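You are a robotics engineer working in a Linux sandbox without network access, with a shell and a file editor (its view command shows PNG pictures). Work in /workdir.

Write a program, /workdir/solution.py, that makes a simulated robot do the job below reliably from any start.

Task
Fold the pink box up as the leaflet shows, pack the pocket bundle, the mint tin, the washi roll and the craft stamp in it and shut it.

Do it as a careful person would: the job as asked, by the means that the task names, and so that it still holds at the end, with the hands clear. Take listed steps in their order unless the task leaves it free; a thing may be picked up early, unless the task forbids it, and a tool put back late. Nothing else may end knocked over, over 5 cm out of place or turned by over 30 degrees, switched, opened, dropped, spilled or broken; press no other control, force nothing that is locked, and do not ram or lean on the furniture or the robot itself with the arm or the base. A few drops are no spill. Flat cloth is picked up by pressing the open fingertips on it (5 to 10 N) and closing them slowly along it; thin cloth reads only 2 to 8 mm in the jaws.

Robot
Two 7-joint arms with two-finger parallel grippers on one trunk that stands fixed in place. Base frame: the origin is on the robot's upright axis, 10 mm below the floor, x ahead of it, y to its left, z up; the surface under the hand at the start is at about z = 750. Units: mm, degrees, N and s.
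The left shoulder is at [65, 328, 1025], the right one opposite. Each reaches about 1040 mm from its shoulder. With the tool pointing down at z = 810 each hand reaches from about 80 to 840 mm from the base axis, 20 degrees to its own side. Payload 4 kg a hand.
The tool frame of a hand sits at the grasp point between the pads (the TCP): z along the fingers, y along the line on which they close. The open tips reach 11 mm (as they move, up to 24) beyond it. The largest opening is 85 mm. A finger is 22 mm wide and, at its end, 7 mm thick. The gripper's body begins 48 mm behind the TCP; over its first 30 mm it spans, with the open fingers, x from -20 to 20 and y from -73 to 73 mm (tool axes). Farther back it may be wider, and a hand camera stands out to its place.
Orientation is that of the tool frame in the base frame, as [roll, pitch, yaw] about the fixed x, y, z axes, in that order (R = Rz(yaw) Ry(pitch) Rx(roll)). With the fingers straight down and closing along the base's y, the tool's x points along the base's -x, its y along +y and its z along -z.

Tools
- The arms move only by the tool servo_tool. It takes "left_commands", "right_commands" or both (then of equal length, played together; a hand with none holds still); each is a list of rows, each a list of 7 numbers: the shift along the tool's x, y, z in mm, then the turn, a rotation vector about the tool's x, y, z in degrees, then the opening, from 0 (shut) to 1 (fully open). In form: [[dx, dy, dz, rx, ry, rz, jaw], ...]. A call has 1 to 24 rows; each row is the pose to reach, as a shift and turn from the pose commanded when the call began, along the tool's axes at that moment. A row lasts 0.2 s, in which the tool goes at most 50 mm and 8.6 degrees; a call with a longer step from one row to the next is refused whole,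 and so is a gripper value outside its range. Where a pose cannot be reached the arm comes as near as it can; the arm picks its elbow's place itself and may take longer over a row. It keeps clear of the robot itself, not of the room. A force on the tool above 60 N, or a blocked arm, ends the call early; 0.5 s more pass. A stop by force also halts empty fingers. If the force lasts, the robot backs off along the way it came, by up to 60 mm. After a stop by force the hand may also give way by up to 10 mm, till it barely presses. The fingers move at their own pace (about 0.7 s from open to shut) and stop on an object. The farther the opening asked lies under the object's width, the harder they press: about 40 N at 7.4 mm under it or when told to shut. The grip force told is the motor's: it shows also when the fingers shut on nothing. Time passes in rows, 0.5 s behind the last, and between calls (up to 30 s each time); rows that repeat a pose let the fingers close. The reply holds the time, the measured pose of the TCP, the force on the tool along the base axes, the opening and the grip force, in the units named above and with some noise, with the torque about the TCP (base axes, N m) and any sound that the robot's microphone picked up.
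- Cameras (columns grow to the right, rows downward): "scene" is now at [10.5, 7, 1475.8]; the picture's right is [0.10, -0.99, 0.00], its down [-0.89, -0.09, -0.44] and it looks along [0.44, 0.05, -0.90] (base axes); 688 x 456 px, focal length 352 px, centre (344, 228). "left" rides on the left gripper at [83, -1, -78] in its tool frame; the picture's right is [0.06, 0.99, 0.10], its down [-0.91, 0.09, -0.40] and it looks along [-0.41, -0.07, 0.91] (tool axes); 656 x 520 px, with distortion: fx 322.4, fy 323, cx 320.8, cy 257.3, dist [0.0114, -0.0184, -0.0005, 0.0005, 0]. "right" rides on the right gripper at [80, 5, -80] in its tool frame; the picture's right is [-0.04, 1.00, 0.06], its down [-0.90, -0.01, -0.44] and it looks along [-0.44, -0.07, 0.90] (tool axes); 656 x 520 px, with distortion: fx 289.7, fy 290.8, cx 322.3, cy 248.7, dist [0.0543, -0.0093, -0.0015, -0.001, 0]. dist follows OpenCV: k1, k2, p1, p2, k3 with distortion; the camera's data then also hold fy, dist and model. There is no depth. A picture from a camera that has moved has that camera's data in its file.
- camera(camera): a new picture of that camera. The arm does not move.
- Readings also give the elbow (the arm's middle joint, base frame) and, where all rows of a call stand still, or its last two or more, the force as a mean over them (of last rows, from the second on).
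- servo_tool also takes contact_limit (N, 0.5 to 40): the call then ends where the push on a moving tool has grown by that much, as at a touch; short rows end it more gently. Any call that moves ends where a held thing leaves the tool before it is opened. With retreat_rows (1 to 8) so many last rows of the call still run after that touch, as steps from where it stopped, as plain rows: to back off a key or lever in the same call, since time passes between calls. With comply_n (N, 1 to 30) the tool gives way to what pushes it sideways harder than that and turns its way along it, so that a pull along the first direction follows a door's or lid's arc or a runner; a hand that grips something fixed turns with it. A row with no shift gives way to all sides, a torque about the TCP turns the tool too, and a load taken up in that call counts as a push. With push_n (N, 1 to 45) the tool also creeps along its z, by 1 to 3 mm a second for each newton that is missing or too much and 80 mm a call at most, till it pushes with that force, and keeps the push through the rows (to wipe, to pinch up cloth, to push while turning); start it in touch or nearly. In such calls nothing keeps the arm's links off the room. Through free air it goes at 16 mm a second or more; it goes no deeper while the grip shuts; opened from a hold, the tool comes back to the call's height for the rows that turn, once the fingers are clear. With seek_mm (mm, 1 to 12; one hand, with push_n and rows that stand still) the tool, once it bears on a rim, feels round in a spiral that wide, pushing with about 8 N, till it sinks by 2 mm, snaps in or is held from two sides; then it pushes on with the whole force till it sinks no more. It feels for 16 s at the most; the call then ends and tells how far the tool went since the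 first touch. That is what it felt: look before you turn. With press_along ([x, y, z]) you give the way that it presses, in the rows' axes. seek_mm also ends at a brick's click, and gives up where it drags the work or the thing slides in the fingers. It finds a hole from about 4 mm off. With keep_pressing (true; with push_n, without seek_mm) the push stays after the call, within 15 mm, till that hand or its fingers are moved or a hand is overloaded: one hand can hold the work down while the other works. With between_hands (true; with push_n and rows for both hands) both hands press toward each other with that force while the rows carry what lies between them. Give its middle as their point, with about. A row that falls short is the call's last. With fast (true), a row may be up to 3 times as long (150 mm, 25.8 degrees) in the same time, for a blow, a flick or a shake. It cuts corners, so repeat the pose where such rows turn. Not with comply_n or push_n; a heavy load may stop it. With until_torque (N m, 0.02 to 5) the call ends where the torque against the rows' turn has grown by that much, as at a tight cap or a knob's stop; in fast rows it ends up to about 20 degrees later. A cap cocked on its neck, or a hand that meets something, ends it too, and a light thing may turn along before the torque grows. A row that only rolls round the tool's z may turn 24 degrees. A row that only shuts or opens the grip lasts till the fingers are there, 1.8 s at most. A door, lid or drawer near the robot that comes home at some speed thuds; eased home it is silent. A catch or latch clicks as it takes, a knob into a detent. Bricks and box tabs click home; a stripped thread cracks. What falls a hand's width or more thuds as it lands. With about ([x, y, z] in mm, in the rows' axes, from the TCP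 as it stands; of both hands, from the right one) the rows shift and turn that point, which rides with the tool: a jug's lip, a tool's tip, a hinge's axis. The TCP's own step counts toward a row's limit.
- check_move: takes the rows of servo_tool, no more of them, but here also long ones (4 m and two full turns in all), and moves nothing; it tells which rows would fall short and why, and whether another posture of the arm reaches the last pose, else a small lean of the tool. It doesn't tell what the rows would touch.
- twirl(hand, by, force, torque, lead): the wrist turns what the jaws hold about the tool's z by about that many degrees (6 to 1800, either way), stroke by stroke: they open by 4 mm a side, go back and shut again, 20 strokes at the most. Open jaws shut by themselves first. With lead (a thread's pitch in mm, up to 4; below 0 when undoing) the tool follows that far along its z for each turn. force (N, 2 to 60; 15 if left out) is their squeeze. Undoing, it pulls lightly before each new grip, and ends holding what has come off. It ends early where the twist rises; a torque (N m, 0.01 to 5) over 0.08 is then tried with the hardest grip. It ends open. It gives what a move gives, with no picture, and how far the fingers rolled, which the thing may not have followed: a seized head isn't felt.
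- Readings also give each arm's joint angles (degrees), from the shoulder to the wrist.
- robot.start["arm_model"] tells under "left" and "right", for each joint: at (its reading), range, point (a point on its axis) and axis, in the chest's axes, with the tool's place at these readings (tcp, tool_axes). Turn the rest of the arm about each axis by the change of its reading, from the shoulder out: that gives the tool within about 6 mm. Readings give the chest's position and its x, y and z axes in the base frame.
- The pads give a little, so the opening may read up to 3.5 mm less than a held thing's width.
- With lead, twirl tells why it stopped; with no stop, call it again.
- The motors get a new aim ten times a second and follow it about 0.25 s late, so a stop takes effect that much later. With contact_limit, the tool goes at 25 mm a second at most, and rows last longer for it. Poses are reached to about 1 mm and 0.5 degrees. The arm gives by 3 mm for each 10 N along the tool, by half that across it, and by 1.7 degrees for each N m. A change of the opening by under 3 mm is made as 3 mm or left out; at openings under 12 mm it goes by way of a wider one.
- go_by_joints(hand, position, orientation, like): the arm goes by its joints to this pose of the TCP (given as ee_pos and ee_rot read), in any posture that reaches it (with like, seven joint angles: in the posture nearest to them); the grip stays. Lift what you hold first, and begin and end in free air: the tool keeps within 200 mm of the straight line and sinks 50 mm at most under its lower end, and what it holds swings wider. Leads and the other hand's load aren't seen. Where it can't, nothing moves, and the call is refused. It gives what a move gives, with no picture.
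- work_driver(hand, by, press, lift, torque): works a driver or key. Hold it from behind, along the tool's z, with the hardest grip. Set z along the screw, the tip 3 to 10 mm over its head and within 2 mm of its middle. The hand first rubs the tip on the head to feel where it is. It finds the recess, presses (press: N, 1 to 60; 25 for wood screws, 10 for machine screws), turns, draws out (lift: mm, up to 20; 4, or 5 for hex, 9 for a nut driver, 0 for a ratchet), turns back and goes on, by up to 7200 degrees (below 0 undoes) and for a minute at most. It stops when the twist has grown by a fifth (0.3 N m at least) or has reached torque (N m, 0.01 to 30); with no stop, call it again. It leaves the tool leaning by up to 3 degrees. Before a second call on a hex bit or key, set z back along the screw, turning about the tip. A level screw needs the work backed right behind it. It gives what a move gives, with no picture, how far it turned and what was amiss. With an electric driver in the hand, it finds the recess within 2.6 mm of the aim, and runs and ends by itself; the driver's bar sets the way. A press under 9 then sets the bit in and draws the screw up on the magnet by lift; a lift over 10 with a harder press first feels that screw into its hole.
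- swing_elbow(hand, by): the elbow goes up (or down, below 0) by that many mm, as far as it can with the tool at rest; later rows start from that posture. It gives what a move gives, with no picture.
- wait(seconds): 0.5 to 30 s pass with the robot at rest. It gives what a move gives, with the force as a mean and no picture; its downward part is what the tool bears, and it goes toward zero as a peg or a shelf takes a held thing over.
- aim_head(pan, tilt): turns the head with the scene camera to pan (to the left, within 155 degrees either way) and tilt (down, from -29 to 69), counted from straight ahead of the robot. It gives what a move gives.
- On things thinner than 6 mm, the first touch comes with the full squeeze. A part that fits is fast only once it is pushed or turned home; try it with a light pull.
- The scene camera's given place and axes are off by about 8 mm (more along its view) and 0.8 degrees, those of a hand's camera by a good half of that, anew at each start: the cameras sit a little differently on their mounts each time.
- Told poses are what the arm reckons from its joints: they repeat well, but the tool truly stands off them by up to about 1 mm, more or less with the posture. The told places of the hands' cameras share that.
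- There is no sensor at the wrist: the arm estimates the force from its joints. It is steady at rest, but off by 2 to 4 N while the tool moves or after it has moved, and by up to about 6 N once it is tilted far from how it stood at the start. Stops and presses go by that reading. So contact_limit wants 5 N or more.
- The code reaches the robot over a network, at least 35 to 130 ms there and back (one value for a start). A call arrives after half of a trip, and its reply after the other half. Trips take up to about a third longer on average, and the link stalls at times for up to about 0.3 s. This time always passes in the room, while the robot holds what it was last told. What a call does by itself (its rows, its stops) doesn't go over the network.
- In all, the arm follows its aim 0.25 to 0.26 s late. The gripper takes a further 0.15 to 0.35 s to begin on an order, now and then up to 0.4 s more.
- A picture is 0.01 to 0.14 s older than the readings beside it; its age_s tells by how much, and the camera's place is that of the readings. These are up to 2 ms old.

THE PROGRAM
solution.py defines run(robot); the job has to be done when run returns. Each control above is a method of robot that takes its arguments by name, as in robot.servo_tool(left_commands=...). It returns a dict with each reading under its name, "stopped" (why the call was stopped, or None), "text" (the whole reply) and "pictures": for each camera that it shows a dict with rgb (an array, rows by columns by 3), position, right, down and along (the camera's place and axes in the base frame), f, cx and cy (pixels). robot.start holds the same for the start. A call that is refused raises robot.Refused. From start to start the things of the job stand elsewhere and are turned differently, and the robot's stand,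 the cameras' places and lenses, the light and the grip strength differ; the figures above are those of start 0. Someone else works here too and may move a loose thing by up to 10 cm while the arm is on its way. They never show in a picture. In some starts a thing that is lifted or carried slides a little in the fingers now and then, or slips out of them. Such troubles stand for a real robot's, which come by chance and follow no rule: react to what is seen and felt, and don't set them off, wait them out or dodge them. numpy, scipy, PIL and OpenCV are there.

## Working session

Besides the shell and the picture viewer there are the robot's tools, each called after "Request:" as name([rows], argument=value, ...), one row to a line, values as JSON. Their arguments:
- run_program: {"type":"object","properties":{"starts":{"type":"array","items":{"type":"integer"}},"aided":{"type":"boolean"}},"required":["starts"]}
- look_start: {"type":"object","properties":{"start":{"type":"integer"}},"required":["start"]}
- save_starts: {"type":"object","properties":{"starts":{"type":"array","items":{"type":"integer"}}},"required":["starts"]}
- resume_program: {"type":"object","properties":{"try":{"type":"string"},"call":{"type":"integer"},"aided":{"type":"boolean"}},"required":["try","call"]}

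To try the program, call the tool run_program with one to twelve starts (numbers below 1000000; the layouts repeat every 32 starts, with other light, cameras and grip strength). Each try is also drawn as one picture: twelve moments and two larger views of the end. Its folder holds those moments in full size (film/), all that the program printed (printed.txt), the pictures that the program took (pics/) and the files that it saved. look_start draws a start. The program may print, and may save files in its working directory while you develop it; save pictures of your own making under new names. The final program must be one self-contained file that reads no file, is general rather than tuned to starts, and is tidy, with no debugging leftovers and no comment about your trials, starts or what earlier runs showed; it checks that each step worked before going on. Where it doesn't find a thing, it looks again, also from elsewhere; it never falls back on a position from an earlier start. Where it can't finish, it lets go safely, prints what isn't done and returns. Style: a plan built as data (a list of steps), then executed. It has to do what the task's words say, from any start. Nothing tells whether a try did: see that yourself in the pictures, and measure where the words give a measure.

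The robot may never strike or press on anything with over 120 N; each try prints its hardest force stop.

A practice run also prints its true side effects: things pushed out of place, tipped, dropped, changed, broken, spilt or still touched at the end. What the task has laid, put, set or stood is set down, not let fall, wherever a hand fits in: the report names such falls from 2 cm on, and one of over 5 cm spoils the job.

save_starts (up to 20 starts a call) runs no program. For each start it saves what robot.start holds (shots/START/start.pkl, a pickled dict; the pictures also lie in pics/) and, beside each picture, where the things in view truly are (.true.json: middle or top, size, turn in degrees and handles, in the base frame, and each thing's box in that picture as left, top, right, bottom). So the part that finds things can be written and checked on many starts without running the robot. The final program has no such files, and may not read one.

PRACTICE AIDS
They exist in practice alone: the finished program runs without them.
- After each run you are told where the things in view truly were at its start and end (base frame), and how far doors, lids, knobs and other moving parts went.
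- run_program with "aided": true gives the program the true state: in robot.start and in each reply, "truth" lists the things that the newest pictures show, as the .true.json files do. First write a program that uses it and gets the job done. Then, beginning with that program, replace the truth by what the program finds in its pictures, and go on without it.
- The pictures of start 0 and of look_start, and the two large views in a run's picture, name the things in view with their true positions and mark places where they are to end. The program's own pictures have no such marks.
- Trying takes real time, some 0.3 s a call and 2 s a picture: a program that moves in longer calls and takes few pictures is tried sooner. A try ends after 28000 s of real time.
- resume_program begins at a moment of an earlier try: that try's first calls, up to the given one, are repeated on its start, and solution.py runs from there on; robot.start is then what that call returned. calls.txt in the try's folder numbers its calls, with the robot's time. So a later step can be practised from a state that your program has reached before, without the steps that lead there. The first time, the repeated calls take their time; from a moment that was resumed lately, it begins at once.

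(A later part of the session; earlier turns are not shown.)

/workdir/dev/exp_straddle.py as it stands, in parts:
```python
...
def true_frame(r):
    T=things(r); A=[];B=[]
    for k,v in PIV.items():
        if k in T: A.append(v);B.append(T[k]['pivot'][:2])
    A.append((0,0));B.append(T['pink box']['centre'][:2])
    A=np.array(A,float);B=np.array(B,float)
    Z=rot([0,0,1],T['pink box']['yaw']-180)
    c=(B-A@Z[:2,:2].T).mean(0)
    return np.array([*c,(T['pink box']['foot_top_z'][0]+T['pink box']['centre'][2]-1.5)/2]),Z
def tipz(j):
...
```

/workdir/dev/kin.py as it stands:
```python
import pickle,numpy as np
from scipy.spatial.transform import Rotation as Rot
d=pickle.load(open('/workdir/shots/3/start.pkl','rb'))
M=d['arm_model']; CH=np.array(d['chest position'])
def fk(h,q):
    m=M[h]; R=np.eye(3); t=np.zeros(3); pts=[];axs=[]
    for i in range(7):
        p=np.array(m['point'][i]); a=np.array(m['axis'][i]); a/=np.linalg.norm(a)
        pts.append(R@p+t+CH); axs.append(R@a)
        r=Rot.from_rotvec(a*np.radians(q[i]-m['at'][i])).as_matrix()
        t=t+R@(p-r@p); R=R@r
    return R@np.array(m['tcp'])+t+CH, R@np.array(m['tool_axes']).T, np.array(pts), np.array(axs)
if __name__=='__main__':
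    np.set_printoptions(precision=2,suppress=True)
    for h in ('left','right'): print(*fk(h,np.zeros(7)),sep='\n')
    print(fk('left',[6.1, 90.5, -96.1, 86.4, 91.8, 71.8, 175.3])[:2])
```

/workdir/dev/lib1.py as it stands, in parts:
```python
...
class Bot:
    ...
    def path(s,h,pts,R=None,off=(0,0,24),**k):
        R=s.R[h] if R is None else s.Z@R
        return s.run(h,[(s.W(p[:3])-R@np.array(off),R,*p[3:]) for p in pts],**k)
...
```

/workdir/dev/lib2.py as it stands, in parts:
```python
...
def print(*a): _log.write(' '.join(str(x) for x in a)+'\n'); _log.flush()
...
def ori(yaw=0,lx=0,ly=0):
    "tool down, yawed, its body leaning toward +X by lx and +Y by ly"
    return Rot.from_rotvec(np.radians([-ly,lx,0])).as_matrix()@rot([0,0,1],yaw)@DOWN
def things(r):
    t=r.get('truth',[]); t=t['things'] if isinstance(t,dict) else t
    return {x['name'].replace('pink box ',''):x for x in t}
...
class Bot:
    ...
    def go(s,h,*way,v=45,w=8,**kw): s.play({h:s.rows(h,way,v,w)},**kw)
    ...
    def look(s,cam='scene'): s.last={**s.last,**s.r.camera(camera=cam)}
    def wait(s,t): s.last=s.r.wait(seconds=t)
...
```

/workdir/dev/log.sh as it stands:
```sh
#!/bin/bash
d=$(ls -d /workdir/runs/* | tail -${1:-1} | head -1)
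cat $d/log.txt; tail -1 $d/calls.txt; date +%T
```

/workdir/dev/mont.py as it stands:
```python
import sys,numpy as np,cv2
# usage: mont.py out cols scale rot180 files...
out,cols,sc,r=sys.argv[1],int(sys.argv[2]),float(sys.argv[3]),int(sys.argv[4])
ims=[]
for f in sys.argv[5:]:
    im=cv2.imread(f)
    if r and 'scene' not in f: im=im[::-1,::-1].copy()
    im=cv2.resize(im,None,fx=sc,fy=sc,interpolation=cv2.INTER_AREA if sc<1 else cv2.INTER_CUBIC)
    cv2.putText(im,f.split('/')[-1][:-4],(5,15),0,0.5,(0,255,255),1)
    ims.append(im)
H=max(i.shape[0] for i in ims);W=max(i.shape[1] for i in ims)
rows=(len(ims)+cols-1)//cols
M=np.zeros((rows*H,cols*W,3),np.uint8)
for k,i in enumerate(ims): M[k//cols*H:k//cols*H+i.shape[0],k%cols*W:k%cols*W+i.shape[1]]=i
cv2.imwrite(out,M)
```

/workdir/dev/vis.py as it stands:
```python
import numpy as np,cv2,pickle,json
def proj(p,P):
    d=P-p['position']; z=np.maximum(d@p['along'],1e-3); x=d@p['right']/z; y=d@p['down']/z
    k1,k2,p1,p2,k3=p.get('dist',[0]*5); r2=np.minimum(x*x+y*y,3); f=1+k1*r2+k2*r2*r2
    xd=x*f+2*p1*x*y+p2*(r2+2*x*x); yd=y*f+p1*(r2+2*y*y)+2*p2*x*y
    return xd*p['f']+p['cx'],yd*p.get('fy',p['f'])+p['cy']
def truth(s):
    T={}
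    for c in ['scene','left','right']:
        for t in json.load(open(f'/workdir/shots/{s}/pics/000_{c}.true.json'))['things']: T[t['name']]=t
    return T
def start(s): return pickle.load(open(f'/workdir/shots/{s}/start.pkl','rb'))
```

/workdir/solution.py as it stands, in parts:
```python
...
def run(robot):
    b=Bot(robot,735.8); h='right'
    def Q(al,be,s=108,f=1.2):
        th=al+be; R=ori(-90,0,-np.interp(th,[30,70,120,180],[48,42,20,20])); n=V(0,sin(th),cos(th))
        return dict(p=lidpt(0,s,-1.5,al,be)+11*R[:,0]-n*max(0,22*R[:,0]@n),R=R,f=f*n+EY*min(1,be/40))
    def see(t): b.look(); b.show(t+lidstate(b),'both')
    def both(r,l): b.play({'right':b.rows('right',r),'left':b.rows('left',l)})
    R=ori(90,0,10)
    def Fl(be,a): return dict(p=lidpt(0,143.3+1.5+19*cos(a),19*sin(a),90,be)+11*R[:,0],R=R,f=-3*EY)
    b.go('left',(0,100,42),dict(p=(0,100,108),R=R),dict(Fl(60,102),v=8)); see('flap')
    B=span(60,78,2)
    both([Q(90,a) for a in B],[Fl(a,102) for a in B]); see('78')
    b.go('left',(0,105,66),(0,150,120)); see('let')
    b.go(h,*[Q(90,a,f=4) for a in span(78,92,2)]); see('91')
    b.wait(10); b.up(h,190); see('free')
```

Request:
resume_program(try="044_start3", call=182, aided=true)

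```text
start 3: the program ran to its end; ended at 540 s after 11 calls; force stops 1, the hardest at 63 N; side effects: none; picture: runs/045_start3/film.png
truly, at the start (base frame, mm): pink box middle [444.0, -170.0, 737.0], turned 177.0 degrees; pocket bundle middle [429.0, 64.0, 745.0], turned -117.0 degrees; pink box inside top [444.0, -172.0, 739.0], turned 177.0 degrees; mint tin middle [495.0, 166.0, 745.0], turned 39.0 degrees; washi roll middle [515.0, 58.0, 745.0], turned 25.0 degrees; craft stamp middle [398.0, 171.0, 746.0], turned 159.0 degrees; pink box back wall middle [439.0, -272.0, 737.0], turned to -0.0 degrees (shut 90.0, open 0.0); pink box left back ear middle [545.0, -276.0, 737.0], turned to 0.0 degrees (shut 90.0, open 0.0); pink box left side middle [550.0, -176.0, 737.0], turned to -0.0 degrees (shut 90.0, open 0.0); pink box lid middle [434.0, -368.0, 737.0], turned to 0.0 degrees (shut 90.0, open 0.0); pink box left lid wing middle [530.0, -375.0, 737.0], turned to 0.0 degrees (shut 90.0, open 0.0); pink box right back ear middle [333.0, -266.0, 737.0], turned to 0.0 degrees (shut 90.0, open 0.0); pink box right side middle [338.0, -165.0, 737.0], turned to -0.0 degrees (shut 90.0, open 0.0); pink box right lid wing middle [338.0, -366.0, 737.0], turned to 0.0 degrees (shut 90.0, open 0.0); pink box front wall middle [449.0, -69.0, 737.0], turned to -0.0 degrees (shut 90.0, open 0.0); pink box left front ear middle [554.0, -73.0, 737.0], turned to -0.0 degrees (shut 90.0, open 0.0)
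truly, at the end (base frame, mm): pink box middle [451.0, -33.0, 737.0], turned 176.0 degrees; pocket bundle middle [427.0, 81.0, 745.0], turned -112.0 degrees; pink box inside top [451.0, -35.0, 739.0], turned 176.0 degrees; mint tin middle [495.0, 166.0, 745.0], turned 39.0 degrees; washi roll middle [515.0, 63.0, 745.0], turned 26.0 degrees; craft stamp middle [398.0, 171.0, 746.0], turned 159.0 degrees; pink box lid flap middle [445.0, -113.0, 921.0], turned to 77.2 degrees (shut 90.0, open 0.0); pink box wall top middle [457.0, 40.0, 786.0], turned to 95.0 degrees (shut 90.0, open 0.0); pink box lid middle [443.0, -137.0, 847.0], turned to 42.8 degrees (shut 90.0, open 0.0); pink box front wall middle [457.0, 43.0, 762.0], turned to 89.4 degrees (shut 90.0, open 0.0); pink box inner wall middle [456.0, 36.0, 762.0], turned to 84.2 degrees (shut 90.0, open 0.0); pink box left lid wing middle [519.0, -124.0, 849.0], turned to 97.3 degrees (shut 90.0, open 0.0); pink box right lid wing middle [368.0, -112.0, 849.0], turned to 89.9 degrees (shut 90.0, open 0.0); pink box right side middle [370.0, -27.0, 762.0], turned to 90.3 degrees (shut 90.0, open 0.0); pink box left side middle [533.0, -40.0, 762.0], turned to 89.7 degrees (shut 90.0, open 0.0); pink box left back ear middle [500.0, -112.0, 762.0], turned to 87.1 degrees (shut 90.0, open 0.0)
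truly, parts that move: pink box back wall turns from 90 (shut) to 0 (open) degrees: -0 at the start, -0 to 90.5 on the way, 90.2 at the end; pink box left back ear turns from 90 (shut) to 0 (open) degrees: 0 at the start, 0 to 90 on the way, 87.1 at the end; pink box left side turns from 90 (shut) to 0 (open) degrees: -0 at the start, -0 to 89.7 on the way, 89.7 at the end; pink box lid turns from 90 (shut) to 0 (open) degrees: 0 at the start, 0 to 74.3 on the way, 42.8 at the end; pink box left lid wing turns from 90 (shut) to 0 (open) degrees: 0 at the start, 0 to 97.4 on the way, 97.3 at the end; pink box right back ear turns from 90 (shut) to 0 (open) degrees: 0 at the start, 0 to 90 on the way, 87.3 at the end; pink box right side turns from 90 (shut) to 0 (open) degrees: -0 at the start, -0 to 90.3 on the way, 90.3 at the end; pink box right lid wing turns from 90 (shut) to 0 (open) degrees: 0 at the start, 0 to 89.9 on the way, 89.9 at the end
```

```bash
cd /workdir; dev/log.sh
```

```text
flap lid@(-77,50) alpha 90 lid flap@(45,124) t=521 l:[-0.4,63.6,102.7] F[0,3,0] r:[3.5,4.5,103.5] F[2,-3,3] box[447,-88,737] 177 bw=90 fw=89 iw=90 lbe=90 llw=97 ls=89 l=58 lf=105 rlw=90 rs=90 wt=89
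78 lid@(-81,50) alpha 85 lid flap@(56,92) t=523 l:[0.9,75.5,62.0] F[1,4,3] r:[-0.4,16.4,81.0] F[-4,-10,19] box[445,-92,737] 177 l=73 lf=93 rbe=90 wt=90
let lid@(-79,50) alpha 87 lid flap@(58,91) t=525 l:[0.7,150.2,119.2] F[1,0,0] r:[1.4,18.3,81.1] F[-1,-7,18] box[446,-90,737] 177 
   NOTE stopped in row 8 (right hand): the force on the tool passed its limit at 63 N (the readings are from after the stop);  
91 lid@(-78,50) alpha 89 lid flap@(60,89) t=528 l:[0.9,150.3,119.3] F[0,0,0] r:[1.9,19.2,79.4] F[1,-3,3] box[447,-89,737] 177 l=74 lf=77 wt=95
free lid@(-54,39) alpha 121 lid flap@(-46,182) t=540 l:[1.0,150.1,119.2] F[0,1,0] r:[2.0,17.3,190.6] F[2,-2,2] box[451,-33,737] 176 iw=84 lbe=87 l=43
193 540.1 s camera
03:24:48
```

```bash
cd /workdir; sed -i 's/Fl(60,102)/Fl(60,116)/; s/Fl(a,102)/Fl(a,116)/; s/R=ori(90,0,10)/R=ori(90,0,16)/' solution.py
```

```text
(no output)
```

Request:
resume_program(try="044_start3", call=182, aided=true)

```text
start 3: the program ran to its end; ended at 540 s after 11 calls; force stops 0; side effects: none; picture: runs/046_start3/film.png
truly, at the start (base frame, mm): pink box middle [444.0, -170.0, 737.0], turned 177.0 degrees; pocket bundle middle [429.0, 64.0, 745.0], turned -117.0 degrees; pink box inside top [444.0, -172.0, 739.0], turned 177.0 degrees; mint tin middle [495.0, 166.0, 745.0], turned 39.0 degrees; washi roll middle [515.0, 58.0, 745.0], turned 25.0 degrees; craft stamp middle [398.0, 171.0, 746.0], turned 159.0 degrees; pink box back wall middle [439.0, -272.0, 737.0], turned to -0.0 degrees (shut 90.0, open 0.0); pink box left back ear middle [545.0, -276.0, 737.0], turned to 0.0 degrees (shut 90.0, open 0.0); pink box left side middle [550.0, -176.0, 737.0], turned to -0.0 degrees (shut 90.0, open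 0.0); pink box lid middle [434.0, -368.0, 737.0], turned to 0.0 degrees (shut 90.0, open 0.0); pink box left lid wing middle [530.0, -375.0, 737.0], turned to 0.0 degrees (shut 90.0, open 0.0); pink box right back ear middle [333.0, -266.0, 737.0], turned to 0.0 degrees (shut 90.0, open 0.0); pink box right side middle [338.0, -165.0, 737.0], turned to -0.0 degrees (shut 90.0, open 0.0); pink box right lid wing middle [338.0, -366.0, 737.0], turned to 0.0 degrees (shut 90.0, open 0.0); pink box front wall middle [449.0, -69.0, 737.0], turned to -0.0 degrees (shut 90.0, open 0.0); pink box left front ear middle [554.0, -73.0, 737.0], turned to -0.0 degrees (shut 90.0, open 0.0)
truly, at the end (base frame, mm): pink box middle [444.0, -89.0, 737.0], turned 176.0 degrees; pocket bundle middle [429.0, 64.0, 745.0], turned -117.0 degrees; pink box inside top [444.0, -91.0, 739.0], turned 176.0 degrees; mint tin middle [495.0, 166.0, 745.0], turned 39.0 degrees; washi roll middle [515.0, 58.0, 745.0], turned 25.0 degrees; craft stamp middle [398.0, 171.0, 746.0], turned 159.0 degrees; pink box wall top middle [449.0, -15.0, 786.0], turned to 88.9 degrees (shut 90.0, open 0.0); pink box front wall middle [449.0, -12.0, 762.0], turned to 89.4 degrees (shut 90.0, open 0.0); pink box lid flap middle [448.0, -24.0, 769.0], turned to 87.9 degrees (shut 90.0, open 0.0); pink box inner wall middle [449.0, -19.0, 762.0], turned to 90.3 degrees (shut 90.0, open 0.0); pink box lid middle [443.0, -96.0, 788.0], turned to 91.6 degrees (shut 90.0, open 0.0); pink box left lid wing middle [518.0, -98.0, 769.0], turned to 97.3 degrees (shut 90.0, open 0.0); pink box right lid wing middle [367.0, -87.0, 769.0], turned to 89.9 degrees (shut 90.0, open 0.0); pink box left side middle [526.0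, -94.0, 762.0], turned to 89.5 degrees (shut 90.0, open 0.0); pink box right side middle [363.0, -83.0, 762.0], turned to 90.3 degrees (shut 90.0, open 0.0); pink box back wall middle [439.0, -166.0, 762.0], turned to 87.4 degrees (shut 90.0, open 0.0)
truly, parts that move: pink box back wall turns from 90 (shut) to 0 (open) degrees: -0 at the start, -0 to 90.5 on the way, 87.4 at the end; pink box left back ear turns from 90 (shut) to 0 (open) degrees: 0 at the start, 0 to 90 on the way, 89.4 at the end; pink box left side turns from 90 (shut) to 0 (open) degrees: -0 at the start, -0 to 89.5 on the way, 89.5 at the end; pink box lid turns from 90 (shut) to 0 (open) degrees: 0 at the start, 0 to 92.2 on the way, 91.6 at the end; pink box left lid wing turns from 90 (shut) to 0 (open) degrees: 0 at the start, 0 to 97.4 on the way, 97.3 at the end; pink box right back ear turns from 90 (shut) to 0 (open) degrees: 0 at the start, 0 to 90 on the way, 89.4 at the end; pink box right side turns from 90 (shut) to 0 (open) degrees: -0 at the start, -0 to 90.3 on the way, 90.3 at the end; pink box right lid wing turns from 90 (shut) to 0 (open) degrees: 0 at the start, 0 to 89.9 on the way, 89.9 at the end
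```

```bash
cd /workdir; dev/log.sh
```

```text
flap lid@(-77,50) alpha 90 lid flap@(45,125) t=521 l:[-0.1,59.7,101.2] F[1,3,0] r:[3.5,4.0,103.7] F[2,-4,4] box[447,-88,737] 177 bw=90 fw=89 iw=90 lbe=90 llw=97 ls=89 l=58 lf=114 rlw=90 rs=90 wt=89
78 lid@(-78,50) alpha 88 t=524 l:[-0.0,69.6,59.3] F[1,3,0] r:[-0.1,18.8,73.9] F[2,-4,5] box[444,-89,737] 176 l=78 rbe=90
let lid@(-78,50) alpha 88 t=525 l:[0.6,150.1,120.2] F[1,2,-1] r:[-0.3,18.8,73.0] F[1,-3,2] box[444,-89,737] 176 l=79
91 lid@(-78,50) alpha 88 t=527 l:[0.5,149.7,119.9] F[1,2,0] r:[-0.7,21.3,51.5] F[0,-2,6] box[444,-89,737] 176 l=92
free lid@(-81,50) alpha 85 t=540 l:[0.5,149.8,119.8] F[1,2,0] r:[-0.6,20.6,190.1] F[2,-1,2] box[444,-89,737] 176 bw=87
193 539.8 s camera
03:27:56
```

```bash
cd /workdir; cp solution.py dev/exp_close.py; cat dev/lib2.py > solution.py; cat >> solution.py <<'E'
def run(robot):
    b=Bot(robot,735.8); h='right'
    for i in range(3):
        b.wait(30); b.look(); print({k:v['now'] for k,v in things(b.last).items() if k in('lid','lid flap','back wall')})
    b.go(h,dict(p=(-20,-60,130),R=ori(-60))); b.look('right')
    b.go(h,dict(p=(0,-300,130),R=ori(0)))
    b.go('left',dict(p=(0,60,130),R=ori(60))); b.look('left')
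E
```

```text
(no output)
```

Request:
resume_program(try="046_start3", call=193, aided=true)

```text
start 3: the program ran to its end; ended at 638 s after 11 calls; force stops 0; side effects: none; picture: runs/047_start3/film.png
truly, at the start (base frame, mm): pink box middle [444.0, -170.0, 737.0], turned 177.0 degrees; pocket bundle middle [429.0, 64.0, 745.0], turned -117.0 degrees; pink box inside top [444.0, -172.0, 739.0], turned 177.0 degrees; mint tin middle [495.0, 166.0, 745.0], turned 39.0 degrees; washi roll middle [515.0, 58.0, 745.0], turned 25.0 degrees; craft stamp middle [398.0, 171.0, 746.0], turned 159.0 degrees; pink box back wall middle [439.0, -272.0, 737.0], turned to -0.0 degrees (shut 90.0, open 0.0); pink box left back ear middle [545.0, -276.0, 737.0], turned to 0.0 degrees (shut 90.0, open 0.0); pink box left side middle [550.0, -176.0, 737.0], turned to -0.0 degrees (shut 90.0, open 0.0); pink box lid middle [434.0, -368.0, 737.0], turned to 0.0 degrees (shut 90.0, open 0.0); pink box left lid wing middle [530.0, -375.0, 737.0], turned to 0.0 degrees (shut 90.0, open 0.0); pink box right back ear middle [333.0, -266.0, 737.0], turned to 0.0 degrees (shut 90.0, open 0.0); pink box right side middle [338.0, -165.0, 737.0], turned to -0.0 degrees (shut 90.0, open 0.0); pink box right lid wing middle [338.0, -366.0, 737.0], turned to 0.0 degrees (shut 90.0, open 0.0); pink box front wall middle [449.0, -69.0, 737.0], turned to -0.0 degrees (shut 90.0, open 0.0); pink box left front ear middle [554.0, -73.0, 737.0], turned to -0.0 degrees (shut 90.0, open 0.0)
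truly, at the end (base frame, mm): pink box middle [444.0, -89.0, 737.0], turned 176.0 degrees; pocket bundle middle [429.0, 64.0, 745.0], turned -117.0 degrees; mint tin middle [495.0, 166.0, 745.0], turned 39.0 degrees; washi roll middle [515.0, 58.0, 745.0], turned 25.0 degrees; craft stamp middle [398.0, 171.0, 746.0], turned 159.0 degrees; pink box wall top middle [449.0, -15.0, 786.0], turned to 88.9 degrees (shut 90.0, open 0.0); pink box lid flap middle [448.0, -24.0, 769.0], turned to 87.9 degrees (shut 90.0, open 0.0); pink box lid middle [443.0, -96.0, 788.0], turned to 91.6 degrees (shut 90.0, open 0.0); pink box inner wall middle [449.0, -19.0, 762.0], turned to 90.3 degrees (shut 90.0, open 0.0); pink box front wall middle [449.0, -12.0, 762.0], turned to 89.4 degrees (shut 90.0, open 0.0); pink box left lid wing middle [518.0, -98.0, 769.0], turned to 97.3 degrees (shut 90.0, open 0.0); pink box right lid wing middle [367.0, -87.0, 769.0], turned to 89.9 degrees (shut 90.0, open 0.0); pink box left side middle [526.0, -94.0, 762.0], turned to 89.5 degrees (shut 90.0, open 0.0); pink box right side middle [363.0, -83.0, 762.0], turned to 90.3 degrees (shut 90.0, open 0.0); pink box back wall middle [439.0, -166.0, 762.0], turned to 87.4 degrees (shut 90.0, open 0.0); pink box left back ear middle [493.0, -166.0, 762.0], turned to 89.4 degrees (shut 90.0, open 0.0)
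truly, parts that move: pink box back wall turns from 90 (shut) to 0 (open) degrees: -0 at the start, -0 to 90.5 on the way, 87.4 at the end; pink box left back ear turns from 90 (shut) to 0 (open) degrees: 0 at the start, 0 to 90 on the way, 89.4 at the end; pink box left side turns from 90 (shut) to 0 (open) degrees: -0 at the start, -0 to 89.5 on the way, 89.5 at the end; pink box lid turns from 90 (shut) to 0 (open) degrees: 0 at the start, 0 to 92.2 on the way, 91.6 at the end; pink box left lid wing turns from 90 (shut) to 0 (open) degrees: 0 at the start, 0 to 97.4 on the way, 97.3 at the end; pink box right back ear turns from 90 (shut) to 0 (open) degrees: 0 at the start, 0 to 89.4 on the way, 89.4 at the end; pink box right side turns from 90 (shut) to 0 (open) degrees: -0 at the start, -0 to 90.3 on the way, 90.3 at the end; pink box right lid wing turns from 90 (shut) to 0 (open) degrees: 0 at the start, 0 to 89.9 on the way, 89.9 at the end
```

```bash
cd /workdir; dev/log.sh; python3 dev/mont.py v/a.png 2 1.3 0 runs/047_start3/pics/*{left,right}.png
```

```text
{'lid': 91.6, 'back wall': 87.4}
{'lid': 91.6, 'back wall': 87.4}
{'lid': 91.6, 'back wall': 87.4}
204 637.9 s camera
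03:30:35
```

View /workdir/v/a.png

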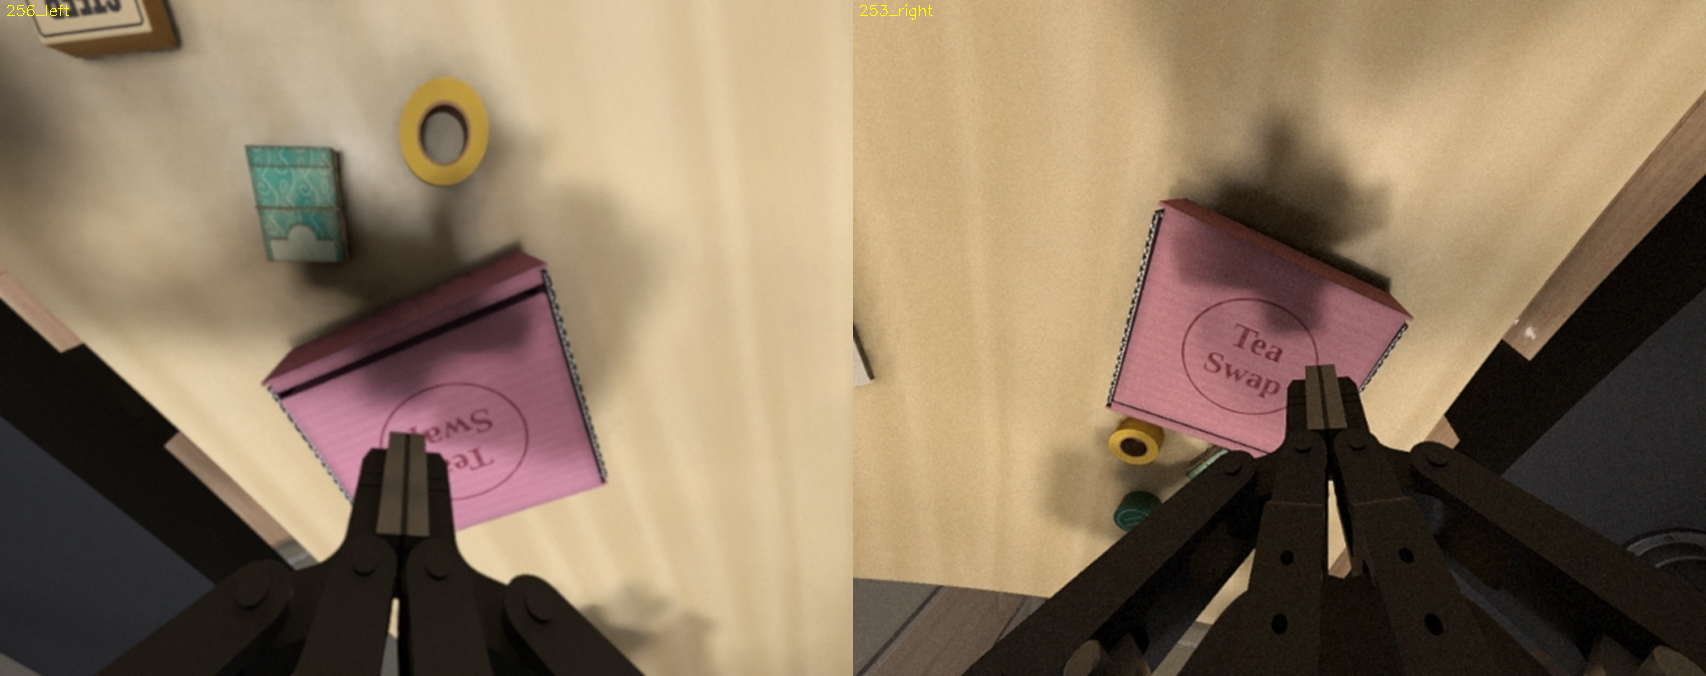

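```bash
cd /workdir; cat dev/ortho.py dev/fitc.py; python3 - <<'E'
import sys; sys.path.insert(0,'dev')
from vis import *
for s in range(32):
    T=truth(s); b=T['pink box']; d=start(s)
    print(s,[int(x) for x in b['centre']],int((b['yaw'])%360-180),b['size'][:2],' '.join(f"{k.split()[1][:3]}({T[k]['centre'][0]:.0f},{T[k]['centre'][1]:.0f}){'' if T[k]['tilt']==0 else T[k]['tilt']}" for k in ('pocket bundle','mint tin','washi roll','craft stamp') if k in T),[k for k in T if 'pink' not in k and k not in ('pocket bundle','mint tin','washi roll','craft stamp')],d['chest position'][2])
E
```

```text
import pickle,numpy as np,cv2
out=pickle.load(open('runs/003_start21/out.pkl','rb'))
T={}
for r in out:
    tr=r['truth']
    for t in (tr['things'] if isinstance(tr,dict) else tr): T[t['name']]=t
c=np.array(T['pink box']['centre']); 
a=np.array(T['pink box inner wall']['pivot'])-np.array(T['pink box lid flap']['pivot']); a/=np.linalg.norm(a)
ex=np.array([a[1],-a[0],0]); ey=a
c=(np.array(T['pink box front wall']['pivot'])+np.array(T['pink box back wall']['pivot']))/2
print(c,ex,ey)
def L(p): d=np.array(p)-c; return np.round([d@ex,d@ey,d[2]],1)
for k,t in T.items():
    if 'pivot' in t: print(k,'c',L(t['centre']),'piv',L(t['pivot']),t['axis'],[L(h) for h in t.get('handles',[])],t['shut_open'])
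def proj(p,P):
    d=P-p['position']; x=d@p['right']/(d@p['along']); y=d@p['down']/(d@p['along'])
    k1,k2,p1,p2,k3=p.get('dist',[0]*5); r2=x*x+y*y; f=1+k1*r2+k2*r2*r2
    xd=x*f+2*p1*x*y+p2*(r2+2*x*x); yd=y*f+p1*(r2+2*y*y)+2*p2*x*y
    return xd*p['f']+p['cx'],yd*p.get('fy',p['f'])+p['cy']
ims=[]
S=3.5
for r,(y0,y1) in zip(out[5:8],[(0,220),(-160,60),(-340,-120)]):
    p=r['pictures']['right']
    Y,X=np.meshgrid(np.arange(y1,y0,-1/S),np.arange(145,-145,-1/S))
    P=c+X[...,None]*ex+Y[...,None]*ey+[0,0,1.5]
    u,v=proj(p,P)
    im=cv2.remap(p['rgb'][...,::-1].copy(),u.astype('f4'),v.astype('f4'),cv2.INTER_CUBIC)
    im=cv2.convertScaleAbs(im,alpha=1.5)
    for y in range(y0,y1,20):
        cv2.line(im,(int((y1-y)*S),0),(int((y1-y)*S),8),(0,255,255)); cv2.putText(im,str(y),(int((y1-y)*S)-15,20),0,0.4,(0,0,0))
    for x in range(-140,141,20):
        cv2.line(im,(0,int((145-x)*S)),(8,int((145-x)*S)),(0,255,255)); cv2.putText(im,str(x),(10,int((145-x)*S)+4),0,0.4,(0,0,0))
    ims.append(im)
cv2.imwrite('v/a.png',np.hstack(ims))
import sys,json,glob; sys.path.insert(0,'dev')
from kin import *
np.set_printoptions(precision=2,suppress=True,linewidth=150)
A=[];B=[];FF=[]
for f in sys.argv[1:]:
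  for l in open(f):
    h,c,p,F,q=json.loads(l); F=np.array(F); d=np.array(p)-c
    tcp,R,pts,ax=fk(h,q)
    J=np.cross(ax,tcp-pts).T; Jt=np.cross(ax,tcp+24*R[:,2]-pts).T
    z=R[:,2]
    cols=[(J[:,g]@Jt[:,g].T)/1e6 for g in ([0,1,2,3],[4,5,6])]+[np.outer(z,z),np.eye(3)-np.outer(z,z)]
    A.append(np.array([c_@(F-[0,-1*(h=='right'),2*(h=='right')]) for c_ in cols]).T);B.append(d);FF.append(F)
x=np.linalg.lstsq(np.vstack(A),np.hstack(B),rcond=None)[0]; print(x)
for a,b,F in zip(A,B,FF): print(F,b,b-a@x)
0 [475, -96, 751] -32 [163.0, 153.0] bun(503,318) tin(367,308) rol(351,201) sta(517,243) [] 1024.7
1 [500, -233, 733] -5 [163.0, 153.0] bun(634,112) tin(549,152) rol(578,209) sta(660,173) [] 1024.6
2 [463, -190, 740] -9 [163.0, 153.0] bun(404,48) tin(572,114) rol(404,153) sta(566,209) [] 1024.8
3 [444, -170, 737] -3 [163.0, 153.0] bun(429,64) tin(495,166) rol(515,58) sta(398,171) [] 1024.7
4 [409, -300, 744] 5 [163.0, 153.0] bun(401,188) tin(502,111) rol(522,12) sta(355,14) ['leaflet'] 1024.6
5 [615, -256, 733] 35 [163.0, 153.0] bun(473,251) tin(600,157) rol(621,269) sta(513,135) [] 1024.7
6 [439, -292, 738] 22 [163.0, 153.0] bun(461,177) tin(571,196) rol(552,74) sta(395,41) [] 1024.9
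7 [679, -244, 735] -28 [163.0, 153.0] bun(659,268) tin(761,241) rol(645,106) sta(759,142) [] 1024.8
8 [447, -147, 734] -7 [163.0, 153.0] bun(380,325) tin(473,203) rol(471,306) sta(357,208) ['leaflet'] 1024.8
9 [515, -243, 733] 8 [163.0, 153.0] bun(400,243) tin(450,159) rol(574,125) sta(526,225) [] 1024.7
10 [427, -374, 739] -35 [163.0, 153.0] bun(474,161) tin(378,113) rol(382,7) sta(474,54) [] 1024.7
11 [431, -239, 747] 8 [163.0, 153.0] bun(390,59) tin(441,190) rol(372,185) sta(466,72) [] 1024.8
12 [476, -247, 749] 30 [163.0, 153.0] bun(414,144) tin(442,219) rol(498,168) sta(518,54) [] 1024.7
13 [441, -158, 750] 0 [163.0, 153.0] bun(368,78) tin(460,119) rol(431,202) sta(327,225) [] 1024.9
14 [423, -67, 734] -10 [163.0, 153.0] bun(413,183) tin(531,196) rol(308,288) sta(474,309) [] 1024.8
15 [402, -129, 733] 21 [163.0, 153.0] bun(386,137) tin(379,240) rol(456,228) sta(459,99) [] 1024.8
16 [483, -19, 746] -14 [163.0, 153.0] bun(404,243) tin(392,358) rol(533,253) sta(527,352) [] 1024.7
17 [408, -230, 751] -5 [163.0, 153.0] bun(402,109) tin(328,252) rol(431,258) sta(493,162) ['leaflet'] 1024.6
18 [416, -175, 748] -44 [163.0, 153.0] bun(453,220) tin(403,104) rol(539,145) sta(533,240) ['leaflet'] 1024.8
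19 [527, -198, 740] 8 [163.0, 153.0] bun(489,51) tin(459,198) rol(556,186) sta(557,80) [] 1024.8
20 [447, -158, 732] 10 [163.0, 153.0] bun(391,189) tin(520,134) rol(393,102) sta(511,237) [] 1025.0
21 [416, -172, 747] -3 [163.0, 153.0] bun(392,211) tin(368,126) rol(523,84) sta(487,272) ['leaflet'] 1024.8
22 [467, -257, 738] 20 [163.0, 153.0] bun(568,218) tin(567,91) rol(458,91) sta(505,218) [] 1025.0
23 [499, -379, 743] 18 [163.0, 153.0] bun(468,99) tin(560,25) rol(503,164) sta(393,9) [] 1024.7
24 [439, -307, 751] 5 [163.0, 153.0] bun(384,89) tin(469,164) rol(383,189) sta(498,66) ['leaflet'] 1024.9
25 [465, -213, 741] -35 [163.0, 153.0] bun(503,210) tin(419,222) rol(522,69) sta(390,101) ['leaflet'] 1024.8
26 [468, -2, 750] 18 [163.0, 153.0] bun(533,327) tin(485,252) rol(436,322) sta(429,230) [] 1024.7
27 [509, -174, 745] 3 [163.0, 153.0] bun(471,60) tin(594,47) rol(515,181) sta(573,133) [] 1024.9
28 [444, -238, 739] -8 [163.0, 153.0] bun(332,21) tin(496,53) rol(330,184) sta(473,130) ['leaflet'] 1024.8
29 [482, -221, 751] 8 [163.0, 153.0] bun(516,86) tin(391,212) rol(413,89) sta(468,205) [] 1024.8
30 [578, -211, 740] 27 [163.0, 153.0] bun(505,184) tin(582,112) rol(627,223) sta(485,97) [] 1024.9
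31 [349, -284, 737] -8 [163.0, 153.0] bun(387,167) tin(512,138) rol(343,52) sta(512,33) ['leaflet'] 1024.9
```

View /workdir/v/m1.png

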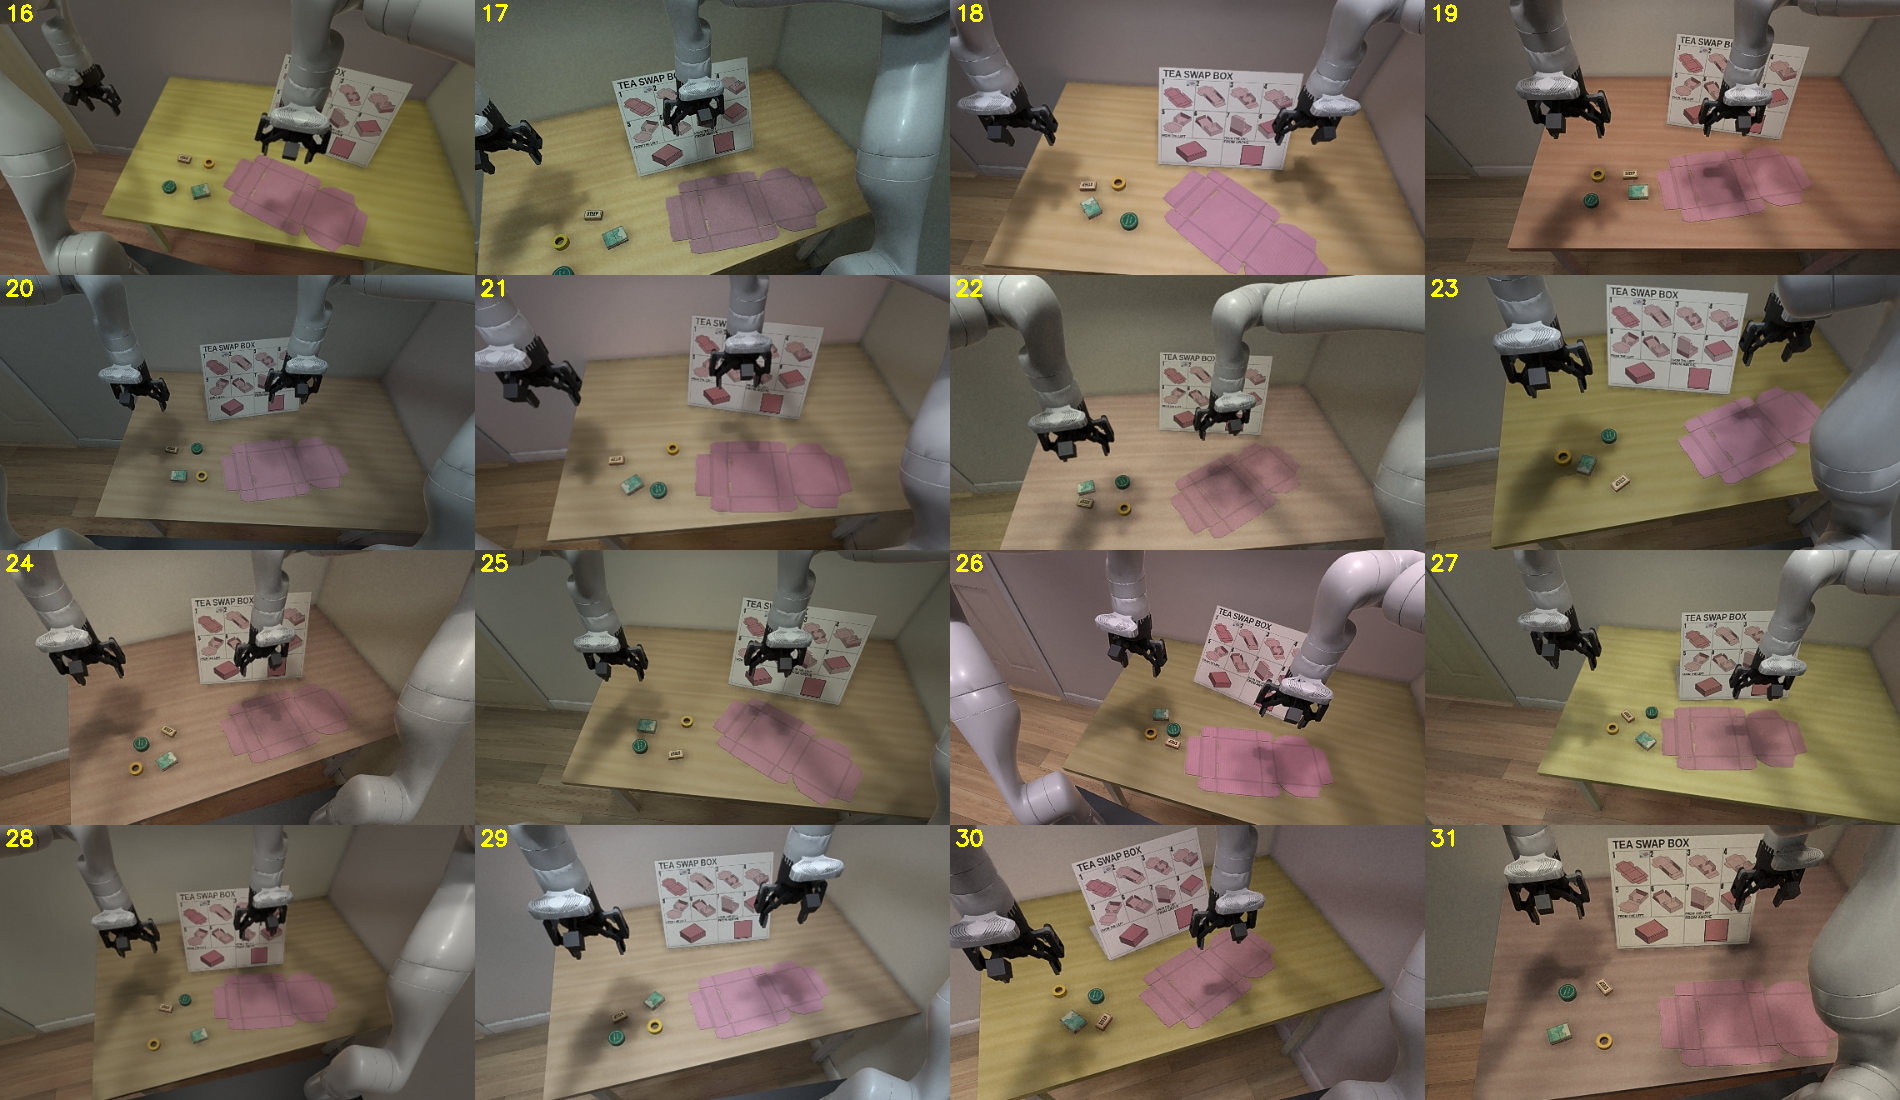

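```bash
cd /workdir; cat > dev/tab.py <<'E'
import sys; sys.path.insert(0,'dev')
from vis import *
ims=[]
for s in range(32):
    T=truth(s); p=start(s)['pictures']['scene']; z=T['pink box']['foot_top_z'][0]
    if 'leaflet' in T: print(s,T['leaflet'])
    S=4
    X,Y=np.meshgrid(np.arange(1000,100,-S),np.arange(500,-750,-S),indexing='ij')
    u,v=proj(p,np.dstack([X,Y,X*0+z]))
    im=cv2.remap(p['rgb'][...,::-1].copy(),u.astype('f4'),v.astype('f4'),cv2.INTER_LINEAR)
    for x in range(200,1000,100):
        for y in range(-600,500,100): cv2.circle(im,((500-y)//S,(1000-x)//S),1 if (x,y)!=(500,0) else 3,(255,255,0),-1)
    cv2.putText(im,str(s),(3,15),0,.6,(0,255,255),2)
    ims.append(im)
ims+=[ims[0]*0]*4
cv2.imwrite('v/a.png',np.vstack([np.hstack(ims[i:i+6]) for i in range(0,36,6)]))
E
python3 dev/tab.py
```

```text
4 {'name': 'leaflet', 'centre': [752.0, -154.0, 875.0], 'size': [420.0, 193.0, 265.0], 'yaw': -92.0, 'tilt': 0, 'foot_top_z': [743.0, 1008.0], 'box': [252, 289, 596, 528]}
8 {'name': 'leaflet', 'centre': [730.0, -136.0, 866.0], 'size': [420.0, 193.0, 265.0], 'yaw': -96.0, 'tilt': 0, 'foot_top_z': [733.0, 998.0], 'box': [43, 247, 503, 527]}
17 {'name': 'leaflet', 'centre': [707.0, -197.0, 883.0], 'size': [420.0, 193.0, 265.0], 'yaw': -88.0, 'tilt': 0, 'foot_top_z': [750.0, 1015.0], 'box': [52, 239, 524, 532]}
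18 {'name': 'leaflet', 'centre': [698.0, -199.0, 879.0], 'size': [420.0, 193.0, 265.0], 'yaw': -95.0, 'tilt': 0, 'foot_top_z': [746.0, 1012.0], 'box': [214, 257, 689, 534]}
21 {'name': 'leaflet', 'centre': [774.0, -195.0, 879.0], 'size': [420.0, 193.0, 265.0], 'yaw': -104.0, 'tilt': 0, 'foot_top_z': [746.0, 1011.0], 'box': [23, 293, 469, 545]}
24 {'name': 'leaflet', 'centre': [749.0, -312.0, 882.0], 'size': [420.0, 193.0, 265.0], 'yaw': -99.0, 'tilt': 0, 'foot_top_z': [749.0, 1015.0], 'box': [47, 288, 446, 534]}
25 {'name': 'leaflet', 'centre': [747.0, -313.0, 873.0], 'size': [420.0, 193.0, 265.0], 'yaw': -105.0, 'tilt': 0, 'foot_top_z': [740.0, 1005.0], 'box': [-16, 225, 371, 524]}
28 {'name': 'leaflet', 'centre': [717.0, -195.0, 870.0], 'size': [420.0, 193.0, 265.0], 'yaw': -95.0, 'tilt': 0, 'foot_top_z': [738.0, 1003.0], 'box': [170, 262, 587, 525]}
31 {'name': 'leaflet', 'centre': [720.0, -244.0, 868.0], 'size': [420.0, 193.0, 265.0], 'yaw': -97.0, 'tilt': 0, 'foot_top_z': [735.0, 1001.0], 'box': [243, 281, 663, 540]}
```

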